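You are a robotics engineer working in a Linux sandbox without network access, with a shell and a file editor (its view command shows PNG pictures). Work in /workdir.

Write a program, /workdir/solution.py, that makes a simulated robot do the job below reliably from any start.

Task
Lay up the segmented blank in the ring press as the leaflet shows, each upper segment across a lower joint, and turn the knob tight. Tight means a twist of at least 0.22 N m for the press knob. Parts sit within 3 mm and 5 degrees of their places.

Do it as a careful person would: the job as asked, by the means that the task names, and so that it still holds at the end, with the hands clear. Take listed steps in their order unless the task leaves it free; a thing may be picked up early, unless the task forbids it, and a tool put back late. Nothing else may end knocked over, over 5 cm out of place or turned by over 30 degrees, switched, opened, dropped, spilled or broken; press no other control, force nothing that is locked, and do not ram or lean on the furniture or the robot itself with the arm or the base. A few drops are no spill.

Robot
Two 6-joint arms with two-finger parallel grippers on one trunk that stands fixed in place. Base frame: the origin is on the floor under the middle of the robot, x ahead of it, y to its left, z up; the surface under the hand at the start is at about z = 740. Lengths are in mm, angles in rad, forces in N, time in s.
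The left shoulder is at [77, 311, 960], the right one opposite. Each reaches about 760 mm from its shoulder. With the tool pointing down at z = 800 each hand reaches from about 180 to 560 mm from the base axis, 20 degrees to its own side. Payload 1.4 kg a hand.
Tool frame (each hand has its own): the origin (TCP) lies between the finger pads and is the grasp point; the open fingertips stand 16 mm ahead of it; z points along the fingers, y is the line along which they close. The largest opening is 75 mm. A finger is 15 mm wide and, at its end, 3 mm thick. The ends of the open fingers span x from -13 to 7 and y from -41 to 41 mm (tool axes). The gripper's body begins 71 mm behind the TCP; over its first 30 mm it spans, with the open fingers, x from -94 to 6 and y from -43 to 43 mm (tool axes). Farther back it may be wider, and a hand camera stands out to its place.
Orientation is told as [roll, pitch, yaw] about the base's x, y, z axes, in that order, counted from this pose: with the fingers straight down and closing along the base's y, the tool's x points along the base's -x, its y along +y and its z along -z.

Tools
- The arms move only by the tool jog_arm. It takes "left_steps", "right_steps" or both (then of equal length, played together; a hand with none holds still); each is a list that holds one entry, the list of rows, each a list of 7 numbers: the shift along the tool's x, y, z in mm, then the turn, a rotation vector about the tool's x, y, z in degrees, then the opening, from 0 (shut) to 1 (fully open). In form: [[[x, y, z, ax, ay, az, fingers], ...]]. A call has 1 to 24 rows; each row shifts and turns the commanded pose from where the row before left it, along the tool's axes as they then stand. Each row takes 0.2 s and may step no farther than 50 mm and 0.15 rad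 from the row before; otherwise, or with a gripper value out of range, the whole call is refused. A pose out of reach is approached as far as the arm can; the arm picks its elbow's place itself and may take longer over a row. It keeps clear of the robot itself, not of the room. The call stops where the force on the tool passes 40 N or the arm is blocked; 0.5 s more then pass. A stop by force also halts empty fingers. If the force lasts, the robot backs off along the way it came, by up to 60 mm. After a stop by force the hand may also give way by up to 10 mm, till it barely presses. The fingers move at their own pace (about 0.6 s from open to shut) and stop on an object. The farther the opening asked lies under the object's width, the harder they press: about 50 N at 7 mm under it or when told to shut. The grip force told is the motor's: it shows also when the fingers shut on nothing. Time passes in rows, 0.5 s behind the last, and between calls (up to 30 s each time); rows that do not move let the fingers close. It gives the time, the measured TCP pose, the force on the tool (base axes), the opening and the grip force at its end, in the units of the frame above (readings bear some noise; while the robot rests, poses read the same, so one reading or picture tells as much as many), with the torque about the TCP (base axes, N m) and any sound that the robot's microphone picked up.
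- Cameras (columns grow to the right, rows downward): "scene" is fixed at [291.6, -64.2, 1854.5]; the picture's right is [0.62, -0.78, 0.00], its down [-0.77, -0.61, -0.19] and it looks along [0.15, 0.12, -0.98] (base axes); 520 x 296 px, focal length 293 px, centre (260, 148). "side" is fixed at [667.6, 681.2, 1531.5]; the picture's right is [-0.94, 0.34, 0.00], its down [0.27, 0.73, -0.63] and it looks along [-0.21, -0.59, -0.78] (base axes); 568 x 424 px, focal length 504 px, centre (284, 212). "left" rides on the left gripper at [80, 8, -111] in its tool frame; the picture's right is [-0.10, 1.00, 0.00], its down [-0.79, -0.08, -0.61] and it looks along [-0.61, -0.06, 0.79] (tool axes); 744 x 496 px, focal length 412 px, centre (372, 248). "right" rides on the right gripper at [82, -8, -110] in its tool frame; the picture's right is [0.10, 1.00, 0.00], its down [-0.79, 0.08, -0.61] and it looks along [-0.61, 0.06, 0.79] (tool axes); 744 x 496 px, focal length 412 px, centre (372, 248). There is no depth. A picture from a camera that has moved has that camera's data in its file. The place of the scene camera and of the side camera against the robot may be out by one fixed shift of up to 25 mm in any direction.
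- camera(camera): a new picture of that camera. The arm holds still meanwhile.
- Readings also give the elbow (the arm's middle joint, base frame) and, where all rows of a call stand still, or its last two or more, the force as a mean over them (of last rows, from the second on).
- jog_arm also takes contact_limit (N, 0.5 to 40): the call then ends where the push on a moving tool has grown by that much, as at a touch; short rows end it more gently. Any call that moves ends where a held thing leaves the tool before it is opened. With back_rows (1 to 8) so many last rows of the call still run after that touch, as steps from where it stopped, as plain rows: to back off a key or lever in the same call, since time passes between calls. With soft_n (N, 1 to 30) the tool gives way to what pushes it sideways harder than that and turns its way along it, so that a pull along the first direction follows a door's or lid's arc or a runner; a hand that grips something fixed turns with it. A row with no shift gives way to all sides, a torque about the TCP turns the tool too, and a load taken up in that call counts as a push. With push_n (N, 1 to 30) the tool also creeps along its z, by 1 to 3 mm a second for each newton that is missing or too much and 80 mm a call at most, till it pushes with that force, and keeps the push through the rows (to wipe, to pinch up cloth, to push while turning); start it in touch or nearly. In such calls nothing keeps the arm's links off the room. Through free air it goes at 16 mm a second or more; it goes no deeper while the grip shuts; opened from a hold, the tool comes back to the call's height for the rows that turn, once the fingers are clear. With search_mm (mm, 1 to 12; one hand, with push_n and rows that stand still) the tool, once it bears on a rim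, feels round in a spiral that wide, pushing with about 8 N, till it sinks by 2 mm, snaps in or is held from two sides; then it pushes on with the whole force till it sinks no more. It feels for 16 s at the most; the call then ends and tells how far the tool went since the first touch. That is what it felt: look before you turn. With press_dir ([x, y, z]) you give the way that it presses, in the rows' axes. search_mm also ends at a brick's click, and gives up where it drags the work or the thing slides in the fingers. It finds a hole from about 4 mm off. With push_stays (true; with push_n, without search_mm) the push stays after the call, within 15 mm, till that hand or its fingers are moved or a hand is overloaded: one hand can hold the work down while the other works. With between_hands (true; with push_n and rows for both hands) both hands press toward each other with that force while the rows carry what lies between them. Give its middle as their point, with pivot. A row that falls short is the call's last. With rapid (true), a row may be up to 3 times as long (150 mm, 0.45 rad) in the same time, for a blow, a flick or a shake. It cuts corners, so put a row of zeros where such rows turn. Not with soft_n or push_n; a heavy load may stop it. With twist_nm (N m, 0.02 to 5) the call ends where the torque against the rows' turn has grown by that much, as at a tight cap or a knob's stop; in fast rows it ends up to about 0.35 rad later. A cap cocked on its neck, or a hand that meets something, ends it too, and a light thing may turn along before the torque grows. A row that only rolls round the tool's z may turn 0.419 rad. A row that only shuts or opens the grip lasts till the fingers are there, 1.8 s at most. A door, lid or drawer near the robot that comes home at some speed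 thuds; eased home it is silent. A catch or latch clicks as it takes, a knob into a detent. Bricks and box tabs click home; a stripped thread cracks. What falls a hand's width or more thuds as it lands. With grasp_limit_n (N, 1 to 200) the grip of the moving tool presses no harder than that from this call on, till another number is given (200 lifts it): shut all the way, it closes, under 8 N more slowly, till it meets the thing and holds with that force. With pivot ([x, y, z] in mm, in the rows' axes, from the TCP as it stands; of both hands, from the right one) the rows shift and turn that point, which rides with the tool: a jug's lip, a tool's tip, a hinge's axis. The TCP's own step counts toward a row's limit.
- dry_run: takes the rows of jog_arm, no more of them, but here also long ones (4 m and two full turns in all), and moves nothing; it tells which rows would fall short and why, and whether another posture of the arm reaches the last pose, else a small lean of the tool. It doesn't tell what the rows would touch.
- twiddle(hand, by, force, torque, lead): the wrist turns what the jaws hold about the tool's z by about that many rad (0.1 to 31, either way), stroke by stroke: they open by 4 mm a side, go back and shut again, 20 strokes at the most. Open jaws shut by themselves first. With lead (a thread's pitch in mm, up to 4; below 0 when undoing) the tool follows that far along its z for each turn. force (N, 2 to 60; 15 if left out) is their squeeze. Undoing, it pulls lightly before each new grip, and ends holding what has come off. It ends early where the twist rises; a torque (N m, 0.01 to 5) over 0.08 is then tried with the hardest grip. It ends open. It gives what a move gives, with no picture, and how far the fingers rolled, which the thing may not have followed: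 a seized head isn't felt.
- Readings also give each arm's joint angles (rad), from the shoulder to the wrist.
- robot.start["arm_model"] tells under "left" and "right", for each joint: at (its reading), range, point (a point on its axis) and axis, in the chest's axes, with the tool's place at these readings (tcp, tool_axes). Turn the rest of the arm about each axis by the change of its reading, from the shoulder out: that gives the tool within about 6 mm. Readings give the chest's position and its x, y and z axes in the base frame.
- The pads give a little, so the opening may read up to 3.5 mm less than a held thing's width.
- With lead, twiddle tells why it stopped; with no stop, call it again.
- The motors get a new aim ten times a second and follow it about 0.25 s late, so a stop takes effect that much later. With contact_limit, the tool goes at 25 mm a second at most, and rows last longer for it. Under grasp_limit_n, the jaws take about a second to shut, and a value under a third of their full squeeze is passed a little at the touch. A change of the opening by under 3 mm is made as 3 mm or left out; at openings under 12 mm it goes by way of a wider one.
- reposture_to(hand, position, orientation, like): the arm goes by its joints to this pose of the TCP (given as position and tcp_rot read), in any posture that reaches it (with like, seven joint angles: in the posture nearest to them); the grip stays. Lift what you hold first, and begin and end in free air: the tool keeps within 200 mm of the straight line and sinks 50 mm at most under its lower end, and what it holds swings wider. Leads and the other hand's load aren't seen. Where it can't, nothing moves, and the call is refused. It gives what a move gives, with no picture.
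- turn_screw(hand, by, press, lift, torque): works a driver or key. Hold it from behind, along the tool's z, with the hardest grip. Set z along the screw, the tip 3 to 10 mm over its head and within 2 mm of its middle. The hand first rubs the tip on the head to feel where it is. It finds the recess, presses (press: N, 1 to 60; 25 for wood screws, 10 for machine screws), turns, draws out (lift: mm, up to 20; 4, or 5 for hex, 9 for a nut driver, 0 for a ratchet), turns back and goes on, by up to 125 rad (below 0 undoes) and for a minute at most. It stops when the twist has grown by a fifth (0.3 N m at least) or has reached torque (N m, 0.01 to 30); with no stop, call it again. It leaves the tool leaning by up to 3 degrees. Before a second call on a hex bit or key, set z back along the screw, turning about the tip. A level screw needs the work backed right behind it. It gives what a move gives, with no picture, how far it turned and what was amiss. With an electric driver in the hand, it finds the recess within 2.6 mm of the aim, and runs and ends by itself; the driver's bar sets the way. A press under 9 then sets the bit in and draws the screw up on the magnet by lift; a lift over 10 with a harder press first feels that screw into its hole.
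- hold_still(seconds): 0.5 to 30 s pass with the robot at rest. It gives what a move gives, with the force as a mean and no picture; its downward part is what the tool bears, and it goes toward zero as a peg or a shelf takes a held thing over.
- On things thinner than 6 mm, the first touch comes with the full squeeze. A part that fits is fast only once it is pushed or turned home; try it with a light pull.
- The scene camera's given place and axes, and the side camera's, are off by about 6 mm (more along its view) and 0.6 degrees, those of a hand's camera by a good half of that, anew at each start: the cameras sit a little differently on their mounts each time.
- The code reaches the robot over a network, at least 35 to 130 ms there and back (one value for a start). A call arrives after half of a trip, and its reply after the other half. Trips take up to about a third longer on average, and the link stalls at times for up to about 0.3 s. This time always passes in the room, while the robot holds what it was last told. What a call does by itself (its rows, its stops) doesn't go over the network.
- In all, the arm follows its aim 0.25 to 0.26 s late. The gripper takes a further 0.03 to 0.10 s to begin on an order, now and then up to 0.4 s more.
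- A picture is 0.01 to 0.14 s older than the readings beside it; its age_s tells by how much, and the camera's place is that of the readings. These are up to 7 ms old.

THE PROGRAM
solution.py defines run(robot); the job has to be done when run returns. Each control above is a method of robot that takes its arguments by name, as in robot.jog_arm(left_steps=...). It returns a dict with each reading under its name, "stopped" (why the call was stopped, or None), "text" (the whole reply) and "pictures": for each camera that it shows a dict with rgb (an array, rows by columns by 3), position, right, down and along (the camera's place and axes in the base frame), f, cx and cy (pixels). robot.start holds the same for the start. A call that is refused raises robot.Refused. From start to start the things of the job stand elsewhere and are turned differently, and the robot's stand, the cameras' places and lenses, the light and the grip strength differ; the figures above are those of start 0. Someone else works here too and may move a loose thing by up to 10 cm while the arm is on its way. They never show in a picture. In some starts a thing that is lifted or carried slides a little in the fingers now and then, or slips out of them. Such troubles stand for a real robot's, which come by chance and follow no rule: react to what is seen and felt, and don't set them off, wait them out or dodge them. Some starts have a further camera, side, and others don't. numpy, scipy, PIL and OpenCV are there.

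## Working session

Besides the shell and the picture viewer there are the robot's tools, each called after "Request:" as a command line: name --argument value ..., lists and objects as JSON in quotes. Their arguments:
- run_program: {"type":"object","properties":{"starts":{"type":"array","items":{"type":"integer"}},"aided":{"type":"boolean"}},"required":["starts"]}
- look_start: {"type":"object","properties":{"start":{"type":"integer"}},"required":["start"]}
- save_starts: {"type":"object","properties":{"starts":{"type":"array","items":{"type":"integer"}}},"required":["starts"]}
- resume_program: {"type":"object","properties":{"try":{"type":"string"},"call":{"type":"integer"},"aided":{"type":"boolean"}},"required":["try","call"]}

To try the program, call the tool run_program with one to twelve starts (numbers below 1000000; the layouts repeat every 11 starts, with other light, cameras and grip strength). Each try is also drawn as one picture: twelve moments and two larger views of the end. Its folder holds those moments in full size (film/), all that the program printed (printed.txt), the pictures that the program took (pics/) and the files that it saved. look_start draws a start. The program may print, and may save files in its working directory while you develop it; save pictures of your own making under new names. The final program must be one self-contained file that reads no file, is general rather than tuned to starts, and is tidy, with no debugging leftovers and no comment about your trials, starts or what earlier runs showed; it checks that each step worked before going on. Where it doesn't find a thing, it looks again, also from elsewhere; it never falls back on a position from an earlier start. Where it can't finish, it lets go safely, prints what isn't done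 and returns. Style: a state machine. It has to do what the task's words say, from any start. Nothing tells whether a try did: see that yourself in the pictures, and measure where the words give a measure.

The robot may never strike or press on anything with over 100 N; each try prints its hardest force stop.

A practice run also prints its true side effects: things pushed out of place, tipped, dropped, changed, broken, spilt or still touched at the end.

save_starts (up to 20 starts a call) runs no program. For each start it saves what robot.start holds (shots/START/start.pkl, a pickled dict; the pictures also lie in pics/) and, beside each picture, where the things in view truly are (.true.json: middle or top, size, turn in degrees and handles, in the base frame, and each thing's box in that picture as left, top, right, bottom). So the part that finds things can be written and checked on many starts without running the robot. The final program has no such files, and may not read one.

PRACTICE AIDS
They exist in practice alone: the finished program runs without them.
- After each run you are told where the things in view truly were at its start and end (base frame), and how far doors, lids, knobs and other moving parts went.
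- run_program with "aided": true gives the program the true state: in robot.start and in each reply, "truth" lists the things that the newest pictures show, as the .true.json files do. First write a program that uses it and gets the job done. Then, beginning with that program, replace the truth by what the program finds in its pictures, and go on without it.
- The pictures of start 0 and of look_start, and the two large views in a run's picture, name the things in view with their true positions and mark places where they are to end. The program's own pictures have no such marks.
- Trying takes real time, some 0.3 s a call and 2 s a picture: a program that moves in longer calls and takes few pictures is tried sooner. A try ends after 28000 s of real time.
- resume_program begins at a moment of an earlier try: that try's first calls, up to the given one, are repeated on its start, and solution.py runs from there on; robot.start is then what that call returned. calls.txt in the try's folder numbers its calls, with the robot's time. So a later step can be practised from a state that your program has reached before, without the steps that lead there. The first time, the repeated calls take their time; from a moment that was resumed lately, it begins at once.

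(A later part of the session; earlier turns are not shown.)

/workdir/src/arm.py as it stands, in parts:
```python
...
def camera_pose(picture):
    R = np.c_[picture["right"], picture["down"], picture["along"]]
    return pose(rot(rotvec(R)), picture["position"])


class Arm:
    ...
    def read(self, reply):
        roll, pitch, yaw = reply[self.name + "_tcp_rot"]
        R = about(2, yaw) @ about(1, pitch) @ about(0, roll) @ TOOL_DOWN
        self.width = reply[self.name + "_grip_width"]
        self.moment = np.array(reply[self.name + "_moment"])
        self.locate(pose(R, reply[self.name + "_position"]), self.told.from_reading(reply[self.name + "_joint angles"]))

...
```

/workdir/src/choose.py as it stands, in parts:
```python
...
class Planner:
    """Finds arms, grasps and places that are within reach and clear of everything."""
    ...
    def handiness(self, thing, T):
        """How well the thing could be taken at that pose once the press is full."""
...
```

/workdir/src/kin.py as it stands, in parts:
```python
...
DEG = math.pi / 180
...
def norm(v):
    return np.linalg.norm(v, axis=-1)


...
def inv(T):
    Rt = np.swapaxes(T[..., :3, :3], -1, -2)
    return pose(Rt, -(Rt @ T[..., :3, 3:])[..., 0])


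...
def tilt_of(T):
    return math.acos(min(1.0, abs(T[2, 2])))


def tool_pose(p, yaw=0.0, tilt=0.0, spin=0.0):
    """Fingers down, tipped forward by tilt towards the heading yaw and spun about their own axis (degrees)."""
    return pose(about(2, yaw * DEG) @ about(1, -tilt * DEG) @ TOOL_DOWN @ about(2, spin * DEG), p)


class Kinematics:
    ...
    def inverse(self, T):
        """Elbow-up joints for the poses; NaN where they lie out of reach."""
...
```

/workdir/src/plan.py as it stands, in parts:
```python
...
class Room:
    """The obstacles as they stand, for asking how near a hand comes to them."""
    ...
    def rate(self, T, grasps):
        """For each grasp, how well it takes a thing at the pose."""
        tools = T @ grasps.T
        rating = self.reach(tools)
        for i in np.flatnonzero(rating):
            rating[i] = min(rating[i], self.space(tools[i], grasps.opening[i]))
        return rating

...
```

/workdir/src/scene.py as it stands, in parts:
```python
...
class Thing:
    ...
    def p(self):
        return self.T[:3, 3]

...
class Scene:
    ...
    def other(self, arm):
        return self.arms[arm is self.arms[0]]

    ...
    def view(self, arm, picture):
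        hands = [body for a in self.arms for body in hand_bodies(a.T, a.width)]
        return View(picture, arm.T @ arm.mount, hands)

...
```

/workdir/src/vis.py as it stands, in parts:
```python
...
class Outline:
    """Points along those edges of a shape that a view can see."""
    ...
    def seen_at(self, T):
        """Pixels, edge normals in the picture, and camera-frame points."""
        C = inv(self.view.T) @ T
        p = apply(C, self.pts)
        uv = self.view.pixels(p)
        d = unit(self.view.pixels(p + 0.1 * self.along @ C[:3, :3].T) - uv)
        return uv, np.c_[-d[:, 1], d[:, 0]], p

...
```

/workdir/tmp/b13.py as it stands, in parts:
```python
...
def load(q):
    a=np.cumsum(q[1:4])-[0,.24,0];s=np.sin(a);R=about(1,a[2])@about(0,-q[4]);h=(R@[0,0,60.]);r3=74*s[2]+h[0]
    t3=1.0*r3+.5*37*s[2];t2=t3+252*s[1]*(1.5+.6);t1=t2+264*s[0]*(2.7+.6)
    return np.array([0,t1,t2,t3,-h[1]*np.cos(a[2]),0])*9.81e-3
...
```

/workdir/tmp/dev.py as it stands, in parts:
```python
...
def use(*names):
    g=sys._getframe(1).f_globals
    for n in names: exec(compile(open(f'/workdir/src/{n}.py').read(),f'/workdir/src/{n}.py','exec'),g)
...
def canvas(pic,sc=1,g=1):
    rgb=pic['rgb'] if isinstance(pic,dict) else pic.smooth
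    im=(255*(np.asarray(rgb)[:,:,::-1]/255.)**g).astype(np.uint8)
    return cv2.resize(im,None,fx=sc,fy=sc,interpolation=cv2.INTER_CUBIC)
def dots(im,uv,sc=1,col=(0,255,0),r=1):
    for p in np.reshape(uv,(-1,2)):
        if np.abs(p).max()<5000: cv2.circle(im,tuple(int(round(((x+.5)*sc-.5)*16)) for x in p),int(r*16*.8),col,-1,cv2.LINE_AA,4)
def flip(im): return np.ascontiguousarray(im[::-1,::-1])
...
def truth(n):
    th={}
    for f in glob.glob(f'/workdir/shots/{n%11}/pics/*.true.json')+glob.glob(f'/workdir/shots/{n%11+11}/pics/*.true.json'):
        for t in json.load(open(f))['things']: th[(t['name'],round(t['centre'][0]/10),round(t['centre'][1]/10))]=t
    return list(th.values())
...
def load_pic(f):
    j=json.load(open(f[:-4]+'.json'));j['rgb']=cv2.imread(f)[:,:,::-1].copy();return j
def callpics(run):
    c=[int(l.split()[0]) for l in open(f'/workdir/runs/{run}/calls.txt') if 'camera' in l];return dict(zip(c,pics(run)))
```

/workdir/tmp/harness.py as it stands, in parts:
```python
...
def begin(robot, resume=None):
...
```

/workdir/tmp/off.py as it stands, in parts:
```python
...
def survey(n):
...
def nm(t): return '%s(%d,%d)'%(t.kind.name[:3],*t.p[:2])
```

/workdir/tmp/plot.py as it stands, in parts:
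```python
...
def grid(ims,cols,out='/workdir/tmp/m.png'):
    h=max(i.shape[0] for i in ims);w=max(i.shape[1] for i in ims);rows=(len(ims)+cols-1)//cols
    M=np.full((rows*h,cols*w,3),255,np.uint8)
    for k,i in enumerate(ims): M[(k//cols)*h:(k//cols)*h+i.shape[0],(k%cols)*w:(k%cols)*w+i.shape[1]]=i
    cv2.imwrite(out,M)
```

```bash
cd /workdir && cat src/plan.py src/choose.py src/job.py
```

```text
# --------------------------------------------------------------------------- free room and ways through it

# Furniture: the robot's own bench in the base frame; mat, leaflet stand, boards and cloth around the press's home.
BENCH = box((-150, 190), (-430, 430), (700, 895))
SURROUNDINGS = [box((-MAT_HALF[0], MAT_HALF[0]), (-MAT_HALF[1], MAT_HALF[1]), (-30, 0)),
                Solid([(x, y, z) for y in (-340, 340) for x, z in ((182, -9), (380, 270), (380, -9))]),
                box((-60, 300), (462, 700), (-30, 16)), box((-60, 300), (-700, -462), (-30, 16)),
                box((-290, -60), (-700, -490), (-30, 45))]


def hand_dots(side):
    """Points over the hand with the fingers shut, the room each needs, and the way each moves as they open."""
    parts = [(s, 13.0, 5.0, 0) for s in PALM] + [(s, 13.0, 3.0, 0) for s in CAMERA[side]]
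    for way, (tip, root) in FINGERS.items():
        parts += [(tip, 4.5, 0.0, way), (root, 8.0, 1.5, way)]
    dots = [s.surface(spacing) for s, spacing, _, _ in parts]
    room, ways = (np.concatenate([np.full(len(d), part[i]) for d, part in zip(dots, parts)]) for i in (2, 3))
    return np.concatenate(dots), room, np.outer(ways, (0, 0.5, 0))


HAND_DOTS = {side: hand_dots(side) for side in (1, -1)}
FAR = 25.0


class Room:
    """The obstacles as they stand, for asking how near a hand comes to them."""

    def __init__(self, scene, arm, left_out=(), added=()):
        self.arm = arm
        bodies = scene.bodies(arm.held, *left_out) + list(added) + [([BENCH], np.eye(4), 0)]
        bodies += [([s], scene.home, 0) for s in SURROUNDINGS]
        self.solids = [(s, inv(T)) for solids, T, _ in bodies for s in solids]
        corners = [apply(T, s.corners) for solids, T, _ in bodies for s in solids]
        self.low = np.array([c.min(0) for c in corners]) - FAR
        self.high = np.array([c.max(0) for c in corners]) + FAR

    def gaps(self, pts):
        """The distance of each point from the nearest obstacle, up to FAR."""
        flat = pts.reshape(-1, 3)
        out = np.minimum(flat[:, 2] - TABLE_Z, FAR)
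        x, y, z = flat.T.copy()
        for i in np.flatnonzero(((self.low < flat.max(0)) & (self.high > flat.min(0))).all(1)):
            (solid, back), low, high = self.solids[i], self.low[i], self.high[i]
            near = np.flatnonzero((z < high[2]) & (y > low[1]) & (y < high[1]) & (x > low[0]) & (x < high[0]))
            if len(near):
                out[near] = np.minimum(out[near], solid.distance(apply(back, flat[near])))
        return out.reshape(pts.shape[:-1])

    def clearance(self, T, width, load=None):
        """The room to spare around the hand, and the points it carries, at each pose of a stack."""
        dots, room, ways = HAND_DOTS[self.arm.side]
        dots = dots + ways * width
        if load is not None:
            dots, room = np.r_[dots, load], np.r_[room, np.zeros(len(load))]
        return np.concatenate([(self.gaps(apply(T[i:i + 100], dots)) - room).min(-1) for i in range(0, len(T), 100)])

    def reach(self, T):
        """How well the arm reaches the poses and the air above them: 0 for not at all, 1 for easily."""
        ease = np.minimum(*(self.arm.ease(self.arm.kin.inverse(lifted(T, height))) for height in (0, 35)))
        return np.clip((ease - 3) / 17, 0, 1)

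    def space(self, T, opening):
        """How freely the open hand comes down to the pose: 0 for not at all, 1 for easily."""
        return np.clip(self.clearance(np.array([lifted(T, height) for height in (0, 15, 35)]), opening).min() / 2.2, 0, 1)

    def rate(self, T, grasps):
        """For each grasp, how well it takes a thing at the pose."""
        tools = T @ grasps.T
        rating = self.reach(tools)
        for i in np.flatnonzero(rating):
            rating[i] = min(rating[i], self.space(tools[i], grasps.opening[i]))
        return rating

    def raised(self, q, height):
        """The joints for the same pose higher up, and drawn in where it would be out of reach."""
        kin = self.arm.kin
        inward = -np.array([math.cos(q[0]), math.sin(q[0]), 0.0])
        qs = kin.inverse(shift(height * UP + np.outer(np.arange(0, 90, 6), inward)) @ kin.forward(q))
        fit = self.arm.ease(qs) > min(self.arm.ease(q), 6.0) - 1.0
        return qs[fit.argmax()] if fit.any() else q - [0, height / 500, 0, 0, 0, 0]

    def way(self, goal, width, load=None):
        """Joint waypoints to the goal: the lowest way that keeps well clear of everything."""
        kin, start = self.arm.kin, self.arm.q
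        heights = kin.forward(np.array([start, goal]))[:, 2, 3]
        spare = self.clearance(kin.forward(np.array([start, goal])), width, load)
        best = (-math.inf, None)
        for level in (0, *(heights.min() + np.array([15, 30, 50, 75, 105, 140, 190]))):
            lifts = np.maximum(level - heights, 0)
            knots = np.array([start, self.raised(start, lifts[0]), self.raised(goal, lifts[1]), goal])
            n = int(np.abs(knots[2] - knots[1]).max() / (1.5 * DEG)) + 2
            qs = np.concatenate([np.linspace(a, b, k) for a, b, k in zip(knots, knots[1:], (4, n, 4))])
            T = kin.forward(qs)
            away = norm(T[:, None, :3, 3] - T[[0, -1], :3, 3])
            wanted = np.minimum((spare - 1.5 + 0.2 * away).min(1), 13.0)
            slack = (self.clearance(T, width, load) - wanted).min()
            best = max(best, (slack, knots[1:]), key=lambda entry: entry[0])
            if slack >= 0:
                break
        if best[0] < -6:
            raise Trouble(f"no free way for the {self.arm.name} arm")
        return best[1]

    def viewpoint(self, spot, distance, turn=0.0, steepest=15, spin=0.0):
        """Joints with which the camera looks down on the spot from that far, or None; turn is off the arm's line."""
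        arm = self.arm
        heading = math.degrees(math.atan2(*(spot - arm.kin.base)[1::-1])) + turn
        R = np.array([tool_pose((0, 0, 0), heading, slant - 27, spin) for slant in range(steepest, 76, 5)])
        aim = arm.mount[:3, 3] + distance * (arm.mount[:3, :3] @ (0, -0.19, 0.98))
        T = shift(spot) @ R @ shift(-aim)
        qs = arm.kin.inverse(T)
        fit = (arm.ease(qs) > 9) & (self.clearance(T, arm.width) > 14)
        return qs[fit.argmax()] if fit.any() else None


# --------------------------------------------------------------------------- choosing how to do a step

def best_checked(scores, check, most=400):
    """The index of the best score, and that score, once each is multiplied by its costly check."""
    best = (None, 0.0)
    for i in np.argsort(-scores, axis=None)[:most]:
        if scores.flat[i] <= best[1]:
            break
        index = np.unravel_index(i, scores.shape)
        best = max(best, (index, scores.flat[i] * check(*index)), key=lambda entry: entry[1])
    return best


class Transfer:
    """A thing to be taken by an arm with a grasp, and either its seat or a pose on the table."""

    def __init__(self, thing, arm, grasp, seat=None, T=None):
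        self.thing, self.arm, self.grasp, self.seat, self.T = thing, arm, grasp, seat, T


class Planner:
    """Finds arms, grasps and places that are within reach and clear of everything."""
    LEAST = 0.22

    def __init__(self, scene):
        self.scene, self.arms = scene, scene.arms

    def seat_ratings(self, arm, seat, press):
        """For each grasp, how well the arm lays a part with it, the press standing at that pose."""
        scene, grasps = self.scene, seat.kind.grasps
        around = [(PRESS.solids, press, 0)] + [(t.shape.solids, press @ t.seat.T, 0) for t in scene.laid]
        room = Room(scene, arm, [scene.press, *scene.things], around)
        rating = room.rate(press @ seat.near(up=3), grasps)
        if seat.kind.shape is SEGMENT:
            tools = press @ seat.near(out=6, up=3) @ grasps.T
            rating = np.minimum(rating, room.reach(tools))
            for g in np.flatnonzero(rating):
                rating[g] = min(rating[g], room.space(tools[g], grasps.width[g]))
        return rating

    def direct(self, things, seats):
        """The easiest transfer of one of the things straight to one of the seats, or None."""
        grasps = seats[0].kind.grasps
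        puts = np.array([[self.seat_ratings(arm, seat, self.scene.press.T) for seat in seats] for arm in self.arms])
        picks = np.array([[Room(self.scene, arm).rate(t.T, grasps) / (1 + t.failures) for t in things] for arm in self.arms])
        both = np.minimum(puts[:, None], picks[:, :, None])
        scores = np.where(both > self.LEAST, both * grasps.merit, 0.0)
        a, t, s, g = np.unravel_index(scores.argmax(), scores.shape)
        return Transfer(things[t], self.arms[a], g, seat=seats[s]) if scores.any() else None

    def free_spots(self, thing, press):
        """Flat places with room for the thing and for fingers around it."""
        scene, radius = self.scene, thing.shape.radius
        spots = np.mgrid[300:650:22, -350:351:28, 0:1].reshape(3, -1).T + [0, scene.home[1, 3], 0]
        free = scene.on_mat(spots, radius + 6)
        if thing.kind.material != "pale":
            free |= ~scene.on_mat(spots, -radius - 14)
        keep_off = [(T[:3, 3], 125) for T in (scene.press.T, press)]
        for centre, room in keep_off + [(t.p, t.shape.radius + 12) for t in scene.loose if t is not thing]:
            free &= norm((spots - centre)[:, :2]) > radius + room
        spots = spots[free]
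        return spots + np.outer(scene.ground(spots) - thing.shape.corners[:, 2].min(), UP)

    def staging(self, thing, seats, press, holder=None):
        """A transfer of the thing to a free spot from where it gets to one of the seats, or None."""
        scene, grasps = self.scene, thing.kind.grasps
        poses = pose(about(2, np.arange(0, 360, 15) * DEG)[:, None], self.free_spots(thing, press)).reshape(-1, 4, 4)
        rooms = [Room(scene, arm, [thing], [(FULL_PRESS, press, 0)]) for arm in self.arms]
        onward = []
        for room in rooms:
            puts = np.max([self.seat_ratings(room.arm, seat, press) for seat in seats], 0) * grasps.merit
            onward += [(room, g, np.minimum(room.reach(poses @ grasps.T[g]), puts[g])) for g in np.argsort(-puts)[:10]]
        onward_ratings = np.array([rating for _, _, rating in onward])
        if holder is not None:
            firsts = [(rooms[self.arms.index(holder)], None, inv(holder.in_hand), holder.width + SPARE, 1.0)]
        else:
            firsts = []
            for room in rooms:
                picks = Room(scene, room.arm).rate(thing.T, grasps) * grasps.merit
                firsts += [(room, g, grasps.T[g], grasps.opening[g], picks[g]) for g in np.argsort(-picks)[:4] if picks[g] > 0.1]
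        if not firsts or not len(poses):
            return None
        nearness = 1 - norm(poses[:, :3, 3] - thing.p) / 2500 - norm(poses[:, :3, 3] - press[:3, 3]) / 2500
        scores = np.array([room.reach(poses @ G) * rating for room, _, G, _, rating in firsts]) * nearness
        scores *= np.where(onward_ratings.max(0) > self.LEAST, onward_ratings.max(0), 0.0)

        def check(i, n):
            room, _, G, opening, _ = firsts[i]
            then, g, _ = onward[onward_ratings[:, n].argmax()]
            return min(room.space(poses[n] @ G, opening), then.space(poses[n] @ grasps.T[g], grasps.opening[g]))

        index, score = best_checked(scores, check)
        return Transfer(thing, firsts[index[0]][0].arm, firsts[index[0]][1], T=poses[index[1]]) if score > 0.02 else None

    def handiness(self, thing, T):
        """How well the thing could be taken at that pose once the press is full."""
        grasps, best = thing.kind.grasps, 0.0
        for arm in self.arms:
            room = Room(self.scene, arm, [thing], [(FULL_PRESS, self.scene.press.T, 0)])
            tools = T @ grasps.T
            best = max(best, best_checked(room.reach(tools), lambda g: room.space(tools[g], grasps.opening[g]))[1])
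        return best if T[2, 2] > 0.8 else 0.0

    def press_ease(self, poses):
        """For each pose of the press, how easily (degrees from the joints' limits) the hardest open seat is reached."""
        scene, grasps = self.scene, SEGMENT_GRASPS
        worst = np.full(len(poses), 30.0)
        for seat in scene.open_seats(sum(LEAFLET[:5], [])):
            best = np.full(len(poses), -30.0)
            for arm in self.arms:
                room = Room(scene, arm, scene.things)
                tools = seat.near(out=3, up=3) @ grasps.T
                usable = (grasps.width == WIDE) | (seat is LEAFLET[0][0])
                usable[usable] = [room.clearance(scene.press.T @ tools[g:g + 1], grasps.opening[g])[0] > 1.5
                                  for g in np.flatnonzero(usable)]
                best = np.maximum(best, arm.ease(arm.kin.inverse(poses[:, None] @ tools[usable])).max(1))
            worst = np.minimum(worst, best)
        return worst

    def working_pose(self):
        """Where the press should stand: near the place it was given, and with every seat in reach."""
        given, turns = self.scene.given, np.array([0, -7, 7, -14, 14])
        for farthest in (41, 70, 100, 140):
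            steps = np.concatenate([circle(farthest * share, 24, 0) for share in (0.6, 0.8, 1.0)])
            poses = pose(about(2, yaw_of(given) + turns * DEG)[:, None], given[:3, 3] + steps).reshape(-1, 4, 4)
            around = pose(about(2, np.array([-3, 3]) * DEG))
            ease = np.mean([self.press_ease(poses @ turn) for turn in around], 0)
            scores = np.minimum(ease, 20) - np.repeat(np.abs(turns), len(steps)) / 7 - [len(self.blockers(T)) for T in poses]
            scores[~self.scene.on_mat(poses[:, :3, 3], 60)] = -90
            if ease[scores.argmax()] > 11:
                break
        return poses[scores.argmax()]

    def blockers(self, goal):
        """The loose things in the way of the press to the goal."""
        path = np.linspace(self.scene.press.p[:2], goal[:2, 3], 5)
        gaps = [norm(apply(t.T, t.shape.corners)[:, None, :2] - path).min(0) for t in self.scene.loose]
        return [t for t, gap in zip(self.scene.loose, gaps) if gap.min() < min(103, gap[0] - 1)]

    def rod_grasp(self, goal):
        """The arm and the grasp with which the press is best drawn to the goal, or None."""
        scene, grasps = self.scene, ROD_GRASPS
        rooms = [Room(scene, arm) for arm in self.arms]
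        scores = np.array([np.minimum(room.reach(scene.press.T @ grasps.T), room.reach(goal @ grasps.T)) for room in rooms])
        index, score = best_checked(scores * grasps.merit, lambda a, g: rooms[a].space(scene.press.T @ grasps.T[g], 30.0))
        return Transfer(scene.press, self.arms[index[0]], index[1], T=goal) if score > 0.05 else None

    def drag(self, thing):
        """An arm, a pose of its shut fingers on the thing's top and a pull that make the thing handier; or None."""
        scene, upright = self.scene, thing.T[2, 2] > 0.8
        dots = apply(thing.T, thing.shape.dots)
        top = dots[dots[:, 2] > dots[:, 2].max() - 5]
        room = Room(scene, self.arms[0], [thing])
        if upright:
            pulls = np.concatenate([circle(length, 16, 0) for length in (35, 55, 80)])
            gains = np.array([self.handiness(thing, shift(pull) @ thing.T) for pull in pulls]) + 0.05
        else:
            pulls = np.outer((32, -32), unit(thing.T[:3, 2] * (1, 1, 0)))
            gains = 1.0 + 0.5 * scene.on_mat(thing.p + pulls, 15)
        high = at_height(dots, MAT_Z + 14)
        for i, pull in enumerate(pulls):
            gaps = room.gaps(high + np.linspace(0.2 * pull, pull, 6)[:, None])
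            gains[i] *= np.clip(gaps.min() / 5, 0.05, 1) * (1 - norm(pull) / 300) * scene.on_table(thing.p + 1.5 * pull)
            gains[i] *= 1 - 0.2 * (unit(pull) @ unit(thing.p - min(self.arms, key=lambda a: norm(thing.p - a.kin.base)).kin.base))
        best = (0.0,)
        for i in np.argsort(-gains)[:6]:
            middle, way = top.mean(0), unit(pulls[i])
            back = min(((top - middle) @ -way).max() * 0.45, 10.0) if upright else -4.0
            tip = np.r_[(middle - back * way)[:2], top[:, 2].max()]
            for arm in self.arms:
                room, line = Room(scene, arm, [thing]), math.degrees(math.atan2(*(tip - arm.kin.base)[1::-1]))
                ways = list(itertools.product((0, -20, 20, -40, 40), (0, 20, 35, 45, 52, 58, 64), (0, -45, 45, -90, 90, -105, 105)))
                T = np.array([tool_pose(tip, line + turn, tilt, spin) @ shift((0, 0, -16)) for turn, tilt, spin in ways])
                ends = shift(pulls[i]) @ T
                scores = np.min([room.reach(lifted(P, -12)) for P in (T, ends)], 0) * [1 - tilt / 300 for _, tilt, _ in ways]
                index, score = best_checked(scores, lambda n: min(room.space(lifted(P[n], -12), 0.0) for P in (T, ends)))
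                if score * gains[i] > best[0]:
                    best = (score * gains[i], arm, T[index], pulls[i])
        return best[1:] or None


# --------------------------------------------------------------------------- the job

class Job:
    """The state machine: each state does its part and returns the next state, or None at the end."""
    MOST_TROUBLES = 30

    def __init__(self, worker):
        self.worker, self.scene = worker, worker.scene
        self.planner = Planner(self.scene)
        self.transfer, self.press_goal, self.spot = None, None, None
        self.troubles = 0

    def run(self, state):
        while state is not None:
            try:
                LOG("state", state.__name__)
                state = state()
            except Trouble as trouble:
                LOG("TROUBLE", trouble)
                self.troubles += 1
                state = self.recover if self.troubles < self.MOST_TROUBLES else None

    def calibrate(self):
        self.worker.calibrate()
        return self.survey

    def survey(self):
        self.worker.survey()
        LOG("FOUND", len(self.scene.things), [k.name for k in self.scene.missing()])
        return self.choose

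    def choose(self):
        """Decides what has to be done next."""
        save(self.worker)
        scene, planner = self.scene, self.planner
        seats = next(filter(None, map(scene.open_seats, LEAFLET[:5])), None)
        if seats is None:
            return None
        strays = [t for t in scene.loose if norm((t.p - scene.press.p)[:2]) < 90]
        if strays:
            return self.bring(strays[:1], seats)
        if self.press_goal is None and planner.press_ease(scene.press.T[None])[0] < 8:
            self.press_goal = planner.working_pose()
        if self.press_goal is not None:
            blockers = planner.blockers(self.press_goal)
            return self.shift_aside(blockers[0]) if blockers else self.draw_press
        for thing in scene.loose:
            if planner.handiness(thing, thing.T) < 0.3:
                return self.shift_aside(thing)
        things = [t for t in scene.loose if t.kind is seats[0].kind]
        if not things:
            self.troubles += 5
            return self.survey if self.troubles < self.MOST_TROUBLES else None
        return self.bring(things, seats)

    def bring(self, things, seats):
        if things[0].kind is seats[0].kind:
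            self.transfer = self.planner.direct(things, seats)
            if self.transfer is not None:
                return self.pick
        return self.shift_aside(min(things, key=lambda t: norm(t.p - self.scene.press.p)), seats)

    def shift_aside(self, thing, seats=()):
        """Has the thing put on a free spot, or dragged if it cannot be grasped."""
        scene = self.scene
        seats = [s for s in seats if s.kind is thing.kind] or next(
            step for step in map(scene.open_seats, LEAFLET) if step and step[0].kind is thing.kind)
        press = scene.press.T if self.press_goal is None else self.press_goal
        self.transfer = self.planner.staging(thing, seats, press) if thing.T[2, 2] > 0.8 else None
        if self.transfer is not None:
            return self.pick
        self.transfer = Transfer(thing, None, None)
        return self.drag

    def pick(self):
        transfer = self.transfer
        self.spot = transfer.thing.p
        LOG("PICK", transfer.thing.kind.name[:3], transfer.thing.p[:2].round(), transfer.arm.name, transfer.grasp, SEATS.index(transfer.seat))
        self.worker.pick(transfer.arm, transfer.thing, transfer.grasp)
        return self.put_down if transfer.seat is None else self.lay

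    def put_down(self):
        self.worker.put_down(self.transfer.arm, self.transfer.T)
        return self.choose

    def lay(self):
        self.worker.lay_segment(self.transfer.arm, self.transfer.seat)
        return self.choose

    def drag(self):
        thing = self.transfer.thing
        self.spot = thing.p
        plan = self.planner.drag(thing)
        if plan is None:
            raise Trouble(f"the {thing.kind.name} is out of reach")
        LOG("DRAG", thing.kind.name[:3], thing.p.round(), round(tilt_of(thing.T) / DEG), plan[0].name, plan[2].round(), round(tilt_of(plan[1]) / DEG))
        self.worker.drag(thing, *plan)
        self.worker.look_over(thing.p + plan[2] / 2, 20 + norm(plan[2]) / 2)
        for t in self.scene.loose:
            if t.kind is thing.kind and norm(t.p - thing.p) < 110: LOG("  NOW", t.p - thing.p, round(tilt_of(t.T) / DEG))
        return self.choose

    def draw_press(self):
        transfer, self.press_goal = self.planner.rod_grasp(self.press_goal), None
        self.spot = self.scene.press.p
        if transfer is None:
            raise Trouble("the press is out of reach")
        self.worker.draw_press(transfer.arm, transfer.grasp, transfer.T)
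        return self.choose

    def recover(self):
        for arm in self.scene.arms:
            if arm.held is not None:
                return None
            if arm in self.worker.busy:
                arm.grip(arm.width + SPARE)
                arm.line(lifted(arm.T, 30))
        self.worker.look_over(self.spot)
        return self.choose
```

```bash
cd /workdir && grep -n "" runs/015_start8/log.txt | sed -n 1,140p | cut -c1-150 | tail -90; ls runs/015_start8 | head -80 | tr '\n' ' '; cat tmp/sv.py tmp/dev.py tmp/off.py
```

```text
51:[103 262s]   NOW [1.5 2.5 0.2] 1
52:[103 262s] state choose
53:[103 262s] saved 103 None
54:[103 262s] state drag
55:[103 262s] DRAG wal [437.  -2. 760.] 1 left [-25.  25.   0.] 0
56:[105 268s] refit q0.68 s0.99 d[ 1.9 -1.  -0.3 -0.7  0.7  0. ]
57:[110 282s]   NOW [0.7 1.9 0.5] 1
58:[110 282s] state choose
59:[110 282s] saved 110 None
60:[110 282s] state drag
61:[110 282s] DRAG wal [436.  -1. 760.] 1 left [-25.  25.   0.] 0
62:[112 288s] refit q0.69 s1.00 d[ 1.9 -0.7 -0.4 -0.4  0.9  0.2]
63:[117 302s]   NOW [1.3 1.4 0.3] 1
64:[117 302s] state choose
65:[117 302s] saved 117 None
66:[117 302s] state drag
67:[117 302s] DRAG wal [436.  -2. 760.] 1 left [-25.  25.   0.] 0
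68:[119 308s] refit q0.67 s1.00 d[ 1.4 -1.4 -0.3 -0.7  0.8 -0.2]
69:[124 322s]   NOW [0.7 2.3 0.4] 1
70:[124 322s] state choose
71:[124 322s] saved 124 None
72:[124 322s] state draw_press
73:[128 334s] press q0.86 s0.62 d[ 0.6 -0.7  0.3 -0.  -0.  -0.3]
74:[130 338s] at grasp [ 1.  -0.2 -0.4  1.1 -0.3 -0.2]
75:[131 340s] width 7.60
76:[133 345s] press q0.85 s0.63 d[-1.9  0.6 -0.7 -0.1  0.1 -0.2]
77:[133 345s] DRAWN [-5.8 -5.7  0.7  0.1 -0.1  0.6]
78:[135 348s] press q0.85 s0.62 d[-1.8  0.5 -0.9 -0.1  0.1  0.2]
79:[135 348s] DRAWN [ 3.1 -0.3  0.9  0.1 -0.1 -0.7]
80:[137 349s] press q0.85 s0.69 d[-0.3  1.  -0.1  0.1 -0.   0.1]
81:[138 352s] state choose
82:[138 352s] saved 138 None
83:[138 352s] state drag
84:[138 352s] DRAG pad [ 743. -111.  755.] 20 right [-35.   0.   0.] 58
85:[140 358s] refit q0.19 s0.40 d[11.4  2.8  0.9  0.6 -0.  -3.1]
86:[140 358s] TROUBLE the padauk segment is not where it was
87:[140 358s] state recover
88:[145 366s] state choose
89:[145 366s] saved 145 None
90:[145 366s] state pick
91:[145 366s] PICK pla [ 723. -379.] right 239 0
92:[147 370s] refit q0.27 s0.99 d[ 0.5 -8.8 13.9 -0.   0.9  7.2]
93:[147 370s] TROUBLE the plate is not where it was
94:[147 370s] state recover
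95:[152 378s] state choose
96:[152 378s] saved 152 None
97:[152 378s] state drag
98:[152 378s] DRAG map [701. 103. 761.] 1 left [-32.  13.   0.] 45
99:[155 388s] refit q0.68 s1.00 d[ 3.5  0.4 -2.7  2.1  0.4 -0.1]
100:[160 402s]   NOW [0.  1.2 2. ] 0
101:[160 402s] state choose
102:[160 402s] saved 160 None
103:[160 402s] state drag
104:[160 402s] DRAG wal [460. 382. 754.] 89 left [ -2. -32.  -0.] 0
105:[162 407s] refit q0.73 s0.96 d[ 0.   1.9  0.3  0.6  0.5 -0.2]
106:[166 416s]   NOW [ -1.2 -13.1   3.1] 34
107:[166 416s] state choose
108:[166 416s] saved 166 None
109:[166 416s] state drag
110:[166 416s] DRAG map [702. 101. 760.] 0 left [-32.  13.   0.] 45
111:[168 423s] refit q0.70 s1.00 d[ 1.8 -0.3 -2.8  3.1  0.5  0.5]
112:[173 437s]   NOW [0.2 1.6 3. ] 0
113:[173 437s] state choose
114:[173 437s] saved 173 None
115:[173 437s] state drag
116:[173 437s] DRAG map [702. 101. 760.] 0 left [-32.  13.   0.] 45
117:[175 443s] refit q0.82 s0.86 d[ 3.9  3.7 -1.  -0.5  0.5  2. ]
118:[180 457s]   NOW [-1.9  2.4  0. ] 0
119:[180 457s] state choose
120:[180 457s] saved 180 None
121:[180 457s] state drag
122:[180 457s] DRAG map [705. 100. 759.] 0 left [-32.  13.   0.] 45
123:[182 463s] refit q0.68 s1.00 d[ 2.6  0.6 -1.6  2.8 -0.2 -0.5]
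124:[187 478s]   NOW [-1.4  1.4  1.9] 0
125:[187 478s] state choose
126:[187 478s] saved 187 None
127:[187 478s] state drag
128:[187 478s] DRAG map [705.  99. 759.] 0 left [-32.  13.   0.] 45
129:[189 484s] refit q0.73 s1.00 d[ 2.1  0.9 -2.  -0.6  0.5  0.6]
130:[194 499s]   NOW [-1.6  2.7  1.5] 0
131:[194 499s] state choose
132:[194 499s] saved 194 None
133:[194 499s] state drag
134:[194 499s] DRAG map [705. 100. 759.] 0 left [-32.  13.   0.] 45
135:[196 504s] refit q0.74 s1.00 d[ 3.   0.9 -1.2 -0.6  0.2  0.3]
136:[201 519s]   NOW [-1.6  1.5  1.2] 0
137:[201 519s] state choose
138:[201 519s] saved 201 None
139:[201 519s] state drag
140:[201 519s] DRAG map [705.  99. 759.] 0 left [-32.  13.   0.] 45
calls.txt film film.png log.txt pics printed.txt solution.py state103.pkl state110.pkl state117.pkl state124.pkl state138.pkl state145.pkl state152.pkl state160.pkl state166.pkl state173.pkl state180.pkl state187.pkl state194.pkl state201.pkl state208.pkl state215.pkl state222.pkl state229.pkl state236.pkl state243.pkl state250.pkl state257.pkl state264.pkl state271.pkl state278.pkl state285.pkl state292.pkl state299.pkl state306.pkl state313.pkl state320.pkl state327.pkl state334.pkl state341.pkl state348.pkl state355.pkl state362.pkl state369.pkl state376.pkl state383.pkl state390.pkl state397.pkl state404.pkl state411.pkl state418.pkl state425.pkl state432.pkl state439.pkl state446.pkl state453.pkl state460.pkl state467.pkl state47.pkl state474.pkl state481.pkl state488.pkl state495.pkl state502.pkl state509.pkl state516.pkl state523.pkl state530.pkl state537.pkl state54.pkl state544.pkl state551.pkl state558.pkl state565.pkl state572.pkl state579.pkl state586.pkl state593.pkl state600.pkl import sys,cv2;sys.path.insert(0,'/workdir/tmp')
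from plot import grid
# sv.py run:call ... [crop=x0,y0,x1,y1] [sc=..]
crop=(258,150,858,600);sc=1;cols=2;ims=[]
for a in sys.argv[1:]:
    if a.startswith('crop='): crop=tuple(map(int,a[5:].split(',')))
    elif a.startswith('sc='): sc=float(a[3:])
    elif a.startswith('cols='): cols=int(a[5:])
    else:
        r,ks=a.split(':')
        for k in ks.split(','):
            im=cv2.imread(f'/workdir/runs/{r}/v{int(k):04d}.jpg')[crop[1]:crop[3],crop[0]:crop[2]]
            im=(255*(im/255.)**.75).astype('uint8');im=cv2.resize(im,None,fx=sc,fy=sc,interpolation=cv2.INTER_AREA);cv2.putText(im,f'{r[-6:]}:{k}',(4,16),0,.5,(0,255,255));ims.append(im)
grid(ims,cols)
import sys,os,pickle,glob,time,json
sys.path.insert(0,'/workdir/tmp')
from plot import panel,grid
def use(*names):
    g=sys._getframe(1).f_globals
    for n in names: exec(compile(open(f'/workdir/src/{n}.py').read(),f'/workdir/src/{n}.py','exec'),g)
import numpy as np,cv2
np.set_printoptions(precision=2,suppress=True,linewidth=200)
def canvas(pic,sc=1,g=1):
    rgb=pic['rgb'] if isinstance(pic,dict) else pic.smooth
    im=(255*(np.asarray(rgb)[:,:,::-1]/255.)**g).astype(np.uint8)
    return cv2.resize(im,None,fx=sc,fy=sc,interpolation=cv2.INTER_CUBIC)
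def dots(im,uv,sc=1,col=(0,255,0),r=1):
    for p in np.reshape(uv,(-1,2)):
        if np.abs(p).max()<5000: cv2.circle(im,tuple(int(round(((x+.5)*sc-.5)*16)) for x in p),int(r*16*.8),col,-1,cv2.LINE_AA,4)
def flip(im): return np.ascontiguousarray(im[::-1,::-1])
class Rob:
    def __init__(s,start): s.start=start
def start(n): return pickle.load(open(f'/workdir/shots/{n}/start.pkl','rb'))
def truth(n):
    th={}
    for f in glob.glob(f'/workdir/shots/{n%11}/pics/*.true.json')+glob.glob(f'/workdir/shots/{n%11+11}/pics/*.true.json'):
        for t in json.load(open(f))['things']: th[(t['name'],round(t['centre'][0]/10),round(t['centre'][1]/10))]=t
    return list(th.values())
def pics(run):
    out=[]
    for f in sorted(glob.glob(f'/workdir/runs/{run}/pics/*.png'),key=lambda f:int(os.path.basename(f).split('_')[0])):
        b=os.path.basename(f)
        if not b.startswith('000'): out.append((b.split('_')[1][:-4],f))
    return out
def load_pic(f):
    j=json.load(open(f[:-4]+'.json'));j['rgb']=cv2.imread(f)[:,:,::-1].copy();return j
def callpics(run):
    c=[int(l.split()[0]) for l in open(f'/workdir/runs/{run}/calls.txt') if 'camera' in l];return dict(zip(c,pics(run)))
import sys;sys.path.insert(0,'/workdir/tmp')
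from dev import *
use('kin','vis','shapes','arm','colour','grasp','scene','plan','choose','skills')
def LOG(*a): pass
def survey(n):
    f=f'/workdir/tmp/scene{n}.pkl';L=pickle.load(open(f'/workdir/runs/012_start{n}/log.pkl','rb'));off,P=pickle.load(open(f'/workdir/tmp/off{n}.pkl','rb'))
    S=Scene(Rob(start(n)));A={a.name:a for a in S.arms}
    for a,o,m in zip(S.arms,off,L['mount']): a.set_errors(o);a.mount=m
    S.press=Thing(RING_PRESS,P);S.given=P;S.home=P if n!=2 else shift((-27,14,0))@P
    if os.path.exists(f):
        K={k.name:k for k in PARTS};S.things=[Thing(K[k],T,t) for k,T,t in pickle.load(open(f,'rb'))];return S
    for l in L['survey']:
        for a,j,w in zip(S.arms,l['joints'],l['w']): a.joints,a.width=j,w
        S.take_stock(S.view(A[l['arm']],l['pic']))
    pickle.dump([(t.kind.name,t.T,t.trust) for t in S.things],open(f,'wb'));return S
def nm(t): return '%s(%d,%d)'%(t.kind.name[:3],*t.p[:2])
```

```bash
cd /workdir && sed -n 128,150p runs/015_start8/calls.txt | cut -c1-260
```

```text
128 334.4 s camera
129 336.7 s jog_arm
130 337.7 s jog_arm
131 340.0 s jog_arm
132 345.2 s jog_arm
133 345.3 s camera
134 347.8 s jog_arm
135 347.9 s camera
136 349.2 s jog_arm
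137 349.3 s camera
138 351.6 s jog_arm
139 357.6 s jog_arm
140 357.7 s camera
141 359.2 s jog_arm
142 361.4 s jog_arm
143 364.6 s jog_arm
144 365.8 s jog_arm
145 365.9 s camera
146 369.8 s jog_arm
147 369.9 s camera
148 371.3 s jog_arm
149 374.1 s jog_arm
150 376.5 s jog_arm
```

```bash
cd /workdir && python3 - <<'E'
import sys;sys.path.insert(0,'tmp')
from dev import *
cp=callpics('015_start8')
ims=[]
for k in (137,140,145):
    im=flip(canvas(load_pic(cp[k][1]),1,.8));cv2.putText(im,str(k)+cp[k][0],(4,16),0,.6,(0,255,255));ims.append(im)
grid(ims,2)
E
ls runs/015_start8/film; cat runs/015_start8/printed.txt | head -30
```

```text
00_0s.png
01_50s.png
02_106s.png
03_228s.png
04_365s.png
05_569s.png
06_797s.png
07_981s.png
08_1206s.png
09_1652s.png
10_2044s.png
11_2467s.png
[47 99s] FOUND 16 ['walnut segment', 'knob']
[47 99s] DRAG wal [437.  -6. 760.] 0 left [-25.  25.   0.] 0
[54 120s]   NOW [0.4 1.5 0.8] 1
[54 120s] DRAG wal [439.  -7. 760.] 1 left [-25.  25.   0.] 0
[61 140s]   NOW [-0.2  0.4  0.9] 1
[61 140s] DRAG wal [439.  -6. 760.] 1 left [-25.  25.   0.] 0
[68 161s]   NOW [-0.8  0.3  0.5] 1
[68 161s] DRAG wal [438.  -6. 760.] 1 left [-25.  25.   0.] 0
[75 182s]   NOW [-0.1  1.   0.9] 1
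[75 182s] DRAG wal [438.  -5. 760.] 1 left [-25.  25.   0.] 0
[82 202s]   NOW [0.  1.1 0.4] 1
[82 202s] DRAG wal [438.  -5. 760.] 1 left [-25.  25.   0.] 0
[89 221s]   NOW [-0.1  1.5  0.7] 1
[89 221s] DRAG wal [437.  -4. 760.] 1 left [-25.  25.   0.] 0
[96 241s]   NOW [0.6 2.8 0.4] 1
[96 241s] DRAG wal [437.  -2. 760.] 1 left [-25.  25.   0.] 0
[103 262s]   NOW [1.5 2.5 0.2] 1
[103 262s] DRAG wal [437.  -2. 760.] 1 left [-25.  25.   0.] 0
[110 282s]   NOW [0.7 1.9 0.5] 1
[110 282s] DRAG wal [436.  -1. 760.] 1 left [-25.  25.   0.] 0
[117 302s]   NOW [1.3 1.4 0.3] 1
[117 302s] DRAG wal [436.  -2. 760.] 1 left [-25.  25.   0.] 0
[124 322s]   NOW [0.7 2.3 0.4] 1
[133 345s] DRAWN [-5.8 -5.7  0.7  0.1 -0.1  0.6]
[135 348s] DRAWN [ 3.1 -0.3  0.9  0.1 -0.1 -0.7]
[138 352s] DRAG pad [ 743. -111.  755.] 20 right [-35.   0.   0.] 58
[140 358s] TROUBLE the padauk segment is not where it was
[145 366s] PICK pla [ 723. -379.] right 239 0
[147 370s] TROUBLE the plate is not where it was
[152 378s] DRAG map [701. 103. 761.] 1 left [-32.  13.   0.] 45
```

View /workdir/tmp/m.png

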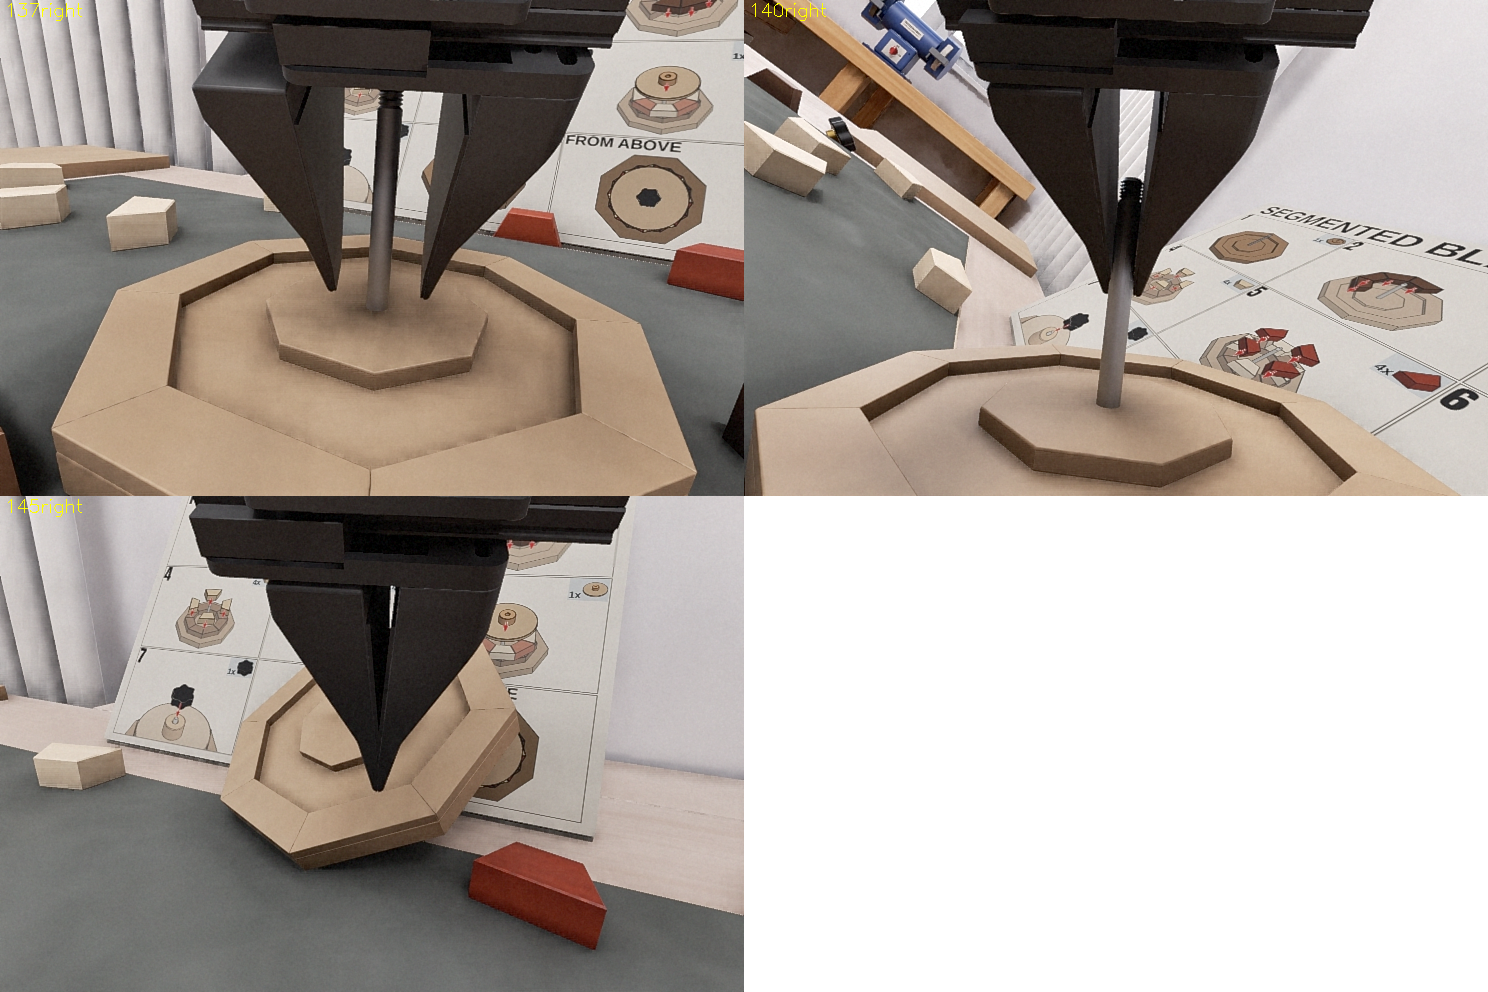

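```bash
cd /workdir
grep -n -A14 "state draw_press" runs/015_start0/log.txt | head -40 | cut -c1-140; python3 - <<'E'
import sys;sys.path.insert(0,'tmp')
from off import *
for n in range(11):
    S=survey(n);P=Planner(S);out=[]
    for t in S.things:
        h=P.handiness(t,t.T)
        if h<0.3:
            d=min(norm((t.p-a.kin.base)[:2]) for a in S.arms)
            r=max(Room(S,a).rate(t.T,t.kind.grasps).max() for a in S.arms)
            out.append('%s d%d t%d r%.1f'%(nm(t),d,tilt_of(t.T)/DEG,r))
    print(n,len(S.things),'y%d'%S.press.p[1],'; '.join(out))
E
```

```text
16:[60 126s] state draw_press
17-[65 140s] press q0.88 s0.56 d[ 1.  -1.2 -0.2  0.1  0.1 -0.1]
18-[68 146s] at grasp [-0.  -0.3 -0.5  0.6 -0.4 -0.2]
19-[69 148s] width 7.40
20-[71 153s] press q0.22 s0.62 d[-1.1  0.5  0.6 -0.6  0.  -1.8]
21-[71 153s] TROUBLE the press is not where it was
22-[71 153s] state recover
23-[78 169s] state choose
24-[78 169s] saved 78 None
25:[78 169s] state draw_press
26-[82 183s] press q0.31 s0.62 d[ 3.3 -3.  -0.9  0.3 -0.5 -0.3]
27-[82 183s] TROUBLE the press is not where it was
28-[82 183s] state recover
29-[87 190s] state choose
30-[87 190s] saved 87 None
31:[87 190s] state draw_press
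32-[89 196s] press q0.31 s0.62 d[ 2.2 -3.2  0.3 -0.2  0.2 -1. ]
33-[89 196s] TROUBLE the press is not where it was
34-[89 196s] state recover
35-[94 204s] state choose
36-[94 204s] saved 94 None
37:[94 204s] state draw_press
38-[96 210s] press q0.30 s0.60 d[ 2.5 -2.5 -0.8  0.1 -0.3 -1.5]
39-[96 210s] TROUBLE the press is not where it was
40-[96 210s] state recover
41-[101 217s] state choose
42-[101 217s] saved 101 None
43:[101 217s] state draw_press
44-[103 224s] press q0.31 s0.62 d[ 1.9 -3.3 -0.8 -0.   0.  -0.9]
45-[103 224s] TROUBLE the press is not where it was
46-[103 224s] state recover
47-[108 231s] state choose
48-[108 231s] saved 108 None
49:[108 231s] state draw_press
50-[110 238s] press q0.32 s0.59 d[ 2.  -3.1 -1.  -0.   0.  -1. ]
51-[110 238s] TROUBLE the press is not where it was
0 18 y-4 pad(701,-87) d681 t0 r0.0; map(712,44) d694 t0 r0.0; wal(379,95) d373 t89 r0.0
1 18 y-42 pad(703,-10) d693 t2 r0.0; map(700,69) d692 t0 r0.0
2 18 y132 pad(695,45) d687 t1 r0.0
3 18 y147 pad(548,-284) d483 t89 r0.0; pad(702,151) d665 t0 r0.7; pad(698,48) d691 t0 r0.0
4 18 y108 pad(695,-13) d696 t0 r0.0; map(690,122) d654 t0 r0.7
5 18 y-50 pad(700,-125) d660 t0 r0.6; pad(689,26) d688 t0 r0.0
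6 18 y51 pla(732,-274) d679 t7 r0.0; pad(708,44) d690 t0 r0.0
7 18 y-43 pad(711,-149) d665 t0 r0.0; map(700,56) d687 t0 r0.0
8 17 y-44 pla(723,-382) d676 t0 r0.2; pad(741,-90) d720 t20 r0.0; map(700,101) d662 t1 r0.0; wal(459,381) d400 t88 r0.0
9 18 y1 pad(696,-180) d652 t0 r0.3; map(716,76) d689 t0 r0.0
10 18 y49 pad(705,9) d710 t0 r0.0; map(695,94) d670 t1 r0.5
```

```bash
cd /workdir && cat > tmp/rp.py <<'E'
import sys;sys.path.insert(0,'/workdir/tmp')
from dev import *
use('kin','vis','shapes','arm','colour','grasp','scene','plan','choose','skills','job')
exec(open('/workdir/tmp/harness.py').read())
def LOG(*a): pass
class R0:
    Refused=Exception
    def __init__(s,st): s.start=st
def state(run,k):
    f=f'/workdir/runs/{run}/state{k}.pkl';return begin(R0(pickle.load(open(f,'rb'))['start']),f)
def states(run): return sorted(int(os.path.basename(f)[5:-4]) for f in glob.glob(f'/workdir/runs/{run}/state*.pkl'))
def view_of(W,run,k,width=0.0):
    name,f=callpics(run)[k];pic=load_pic(f);S=W.scene;a=S.arms[name=='right'];o=S.other(a)
    a.joints=a.told.inverse(camera_pose(pic)@inv(a.told_mount));a.width=width
    o.joints=o.kin.inverse(tool_pose((290,470*o.side,950),35*o.side,10))
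    return S.view(a,pic)
def nm(t): return '%s(%d,%d)'%(t.kind.name[:3],*t.p[:2])
def draw(im,view,things,sc=1,col=(0,255,0)):
    for t in things:
        o=Outline(view,t.shape,t.T,[],4.0)
        if len(o): dots(im,o.seen_at(t.T)[0],sc,col)
    return im
E
python3 - <<'E'
import sys;sys.path.insert(0,'tmp')
from rp import *
for run,n in (('015_start8',8),('015_start0',0)):
    k0=states(run)[0];W=state(run,k0);S=W.scene
    for t in truth(n):
        c=np.array(t['centre'])
        if any(w in t['name'] for w in('segment','knob','plate')) and min(norm((x.p-c)[:2]) for x in S.things)>16: print(run,'missed',t['name'],c,t['size'])
    ks=[k for k in callpics(run) if k<=k0][-8:];ims=[]
    for k in ks:
        v=view_of(W,run,k);im=flip(draw(canvas(v,1,.8),v,S.things));cv2.putText(im,str(k),(4,16),0,.6,(0,255,255));ims.append(cv2.resize(im,None,fx=.62,fy=.62,interpolation=cv2.INTER_AREA))
    grid(ims,3);os.rename('tmp/m.png',f'tmp/m{n}.png')
E
```

```text
015_start8 missed walnut segment [ 464. -441.  760.] [54.0, 28.0, 22.0]
015_start0 missed maple segment [525. 395. 760.] [54.0, 28.0, 22.0]
```

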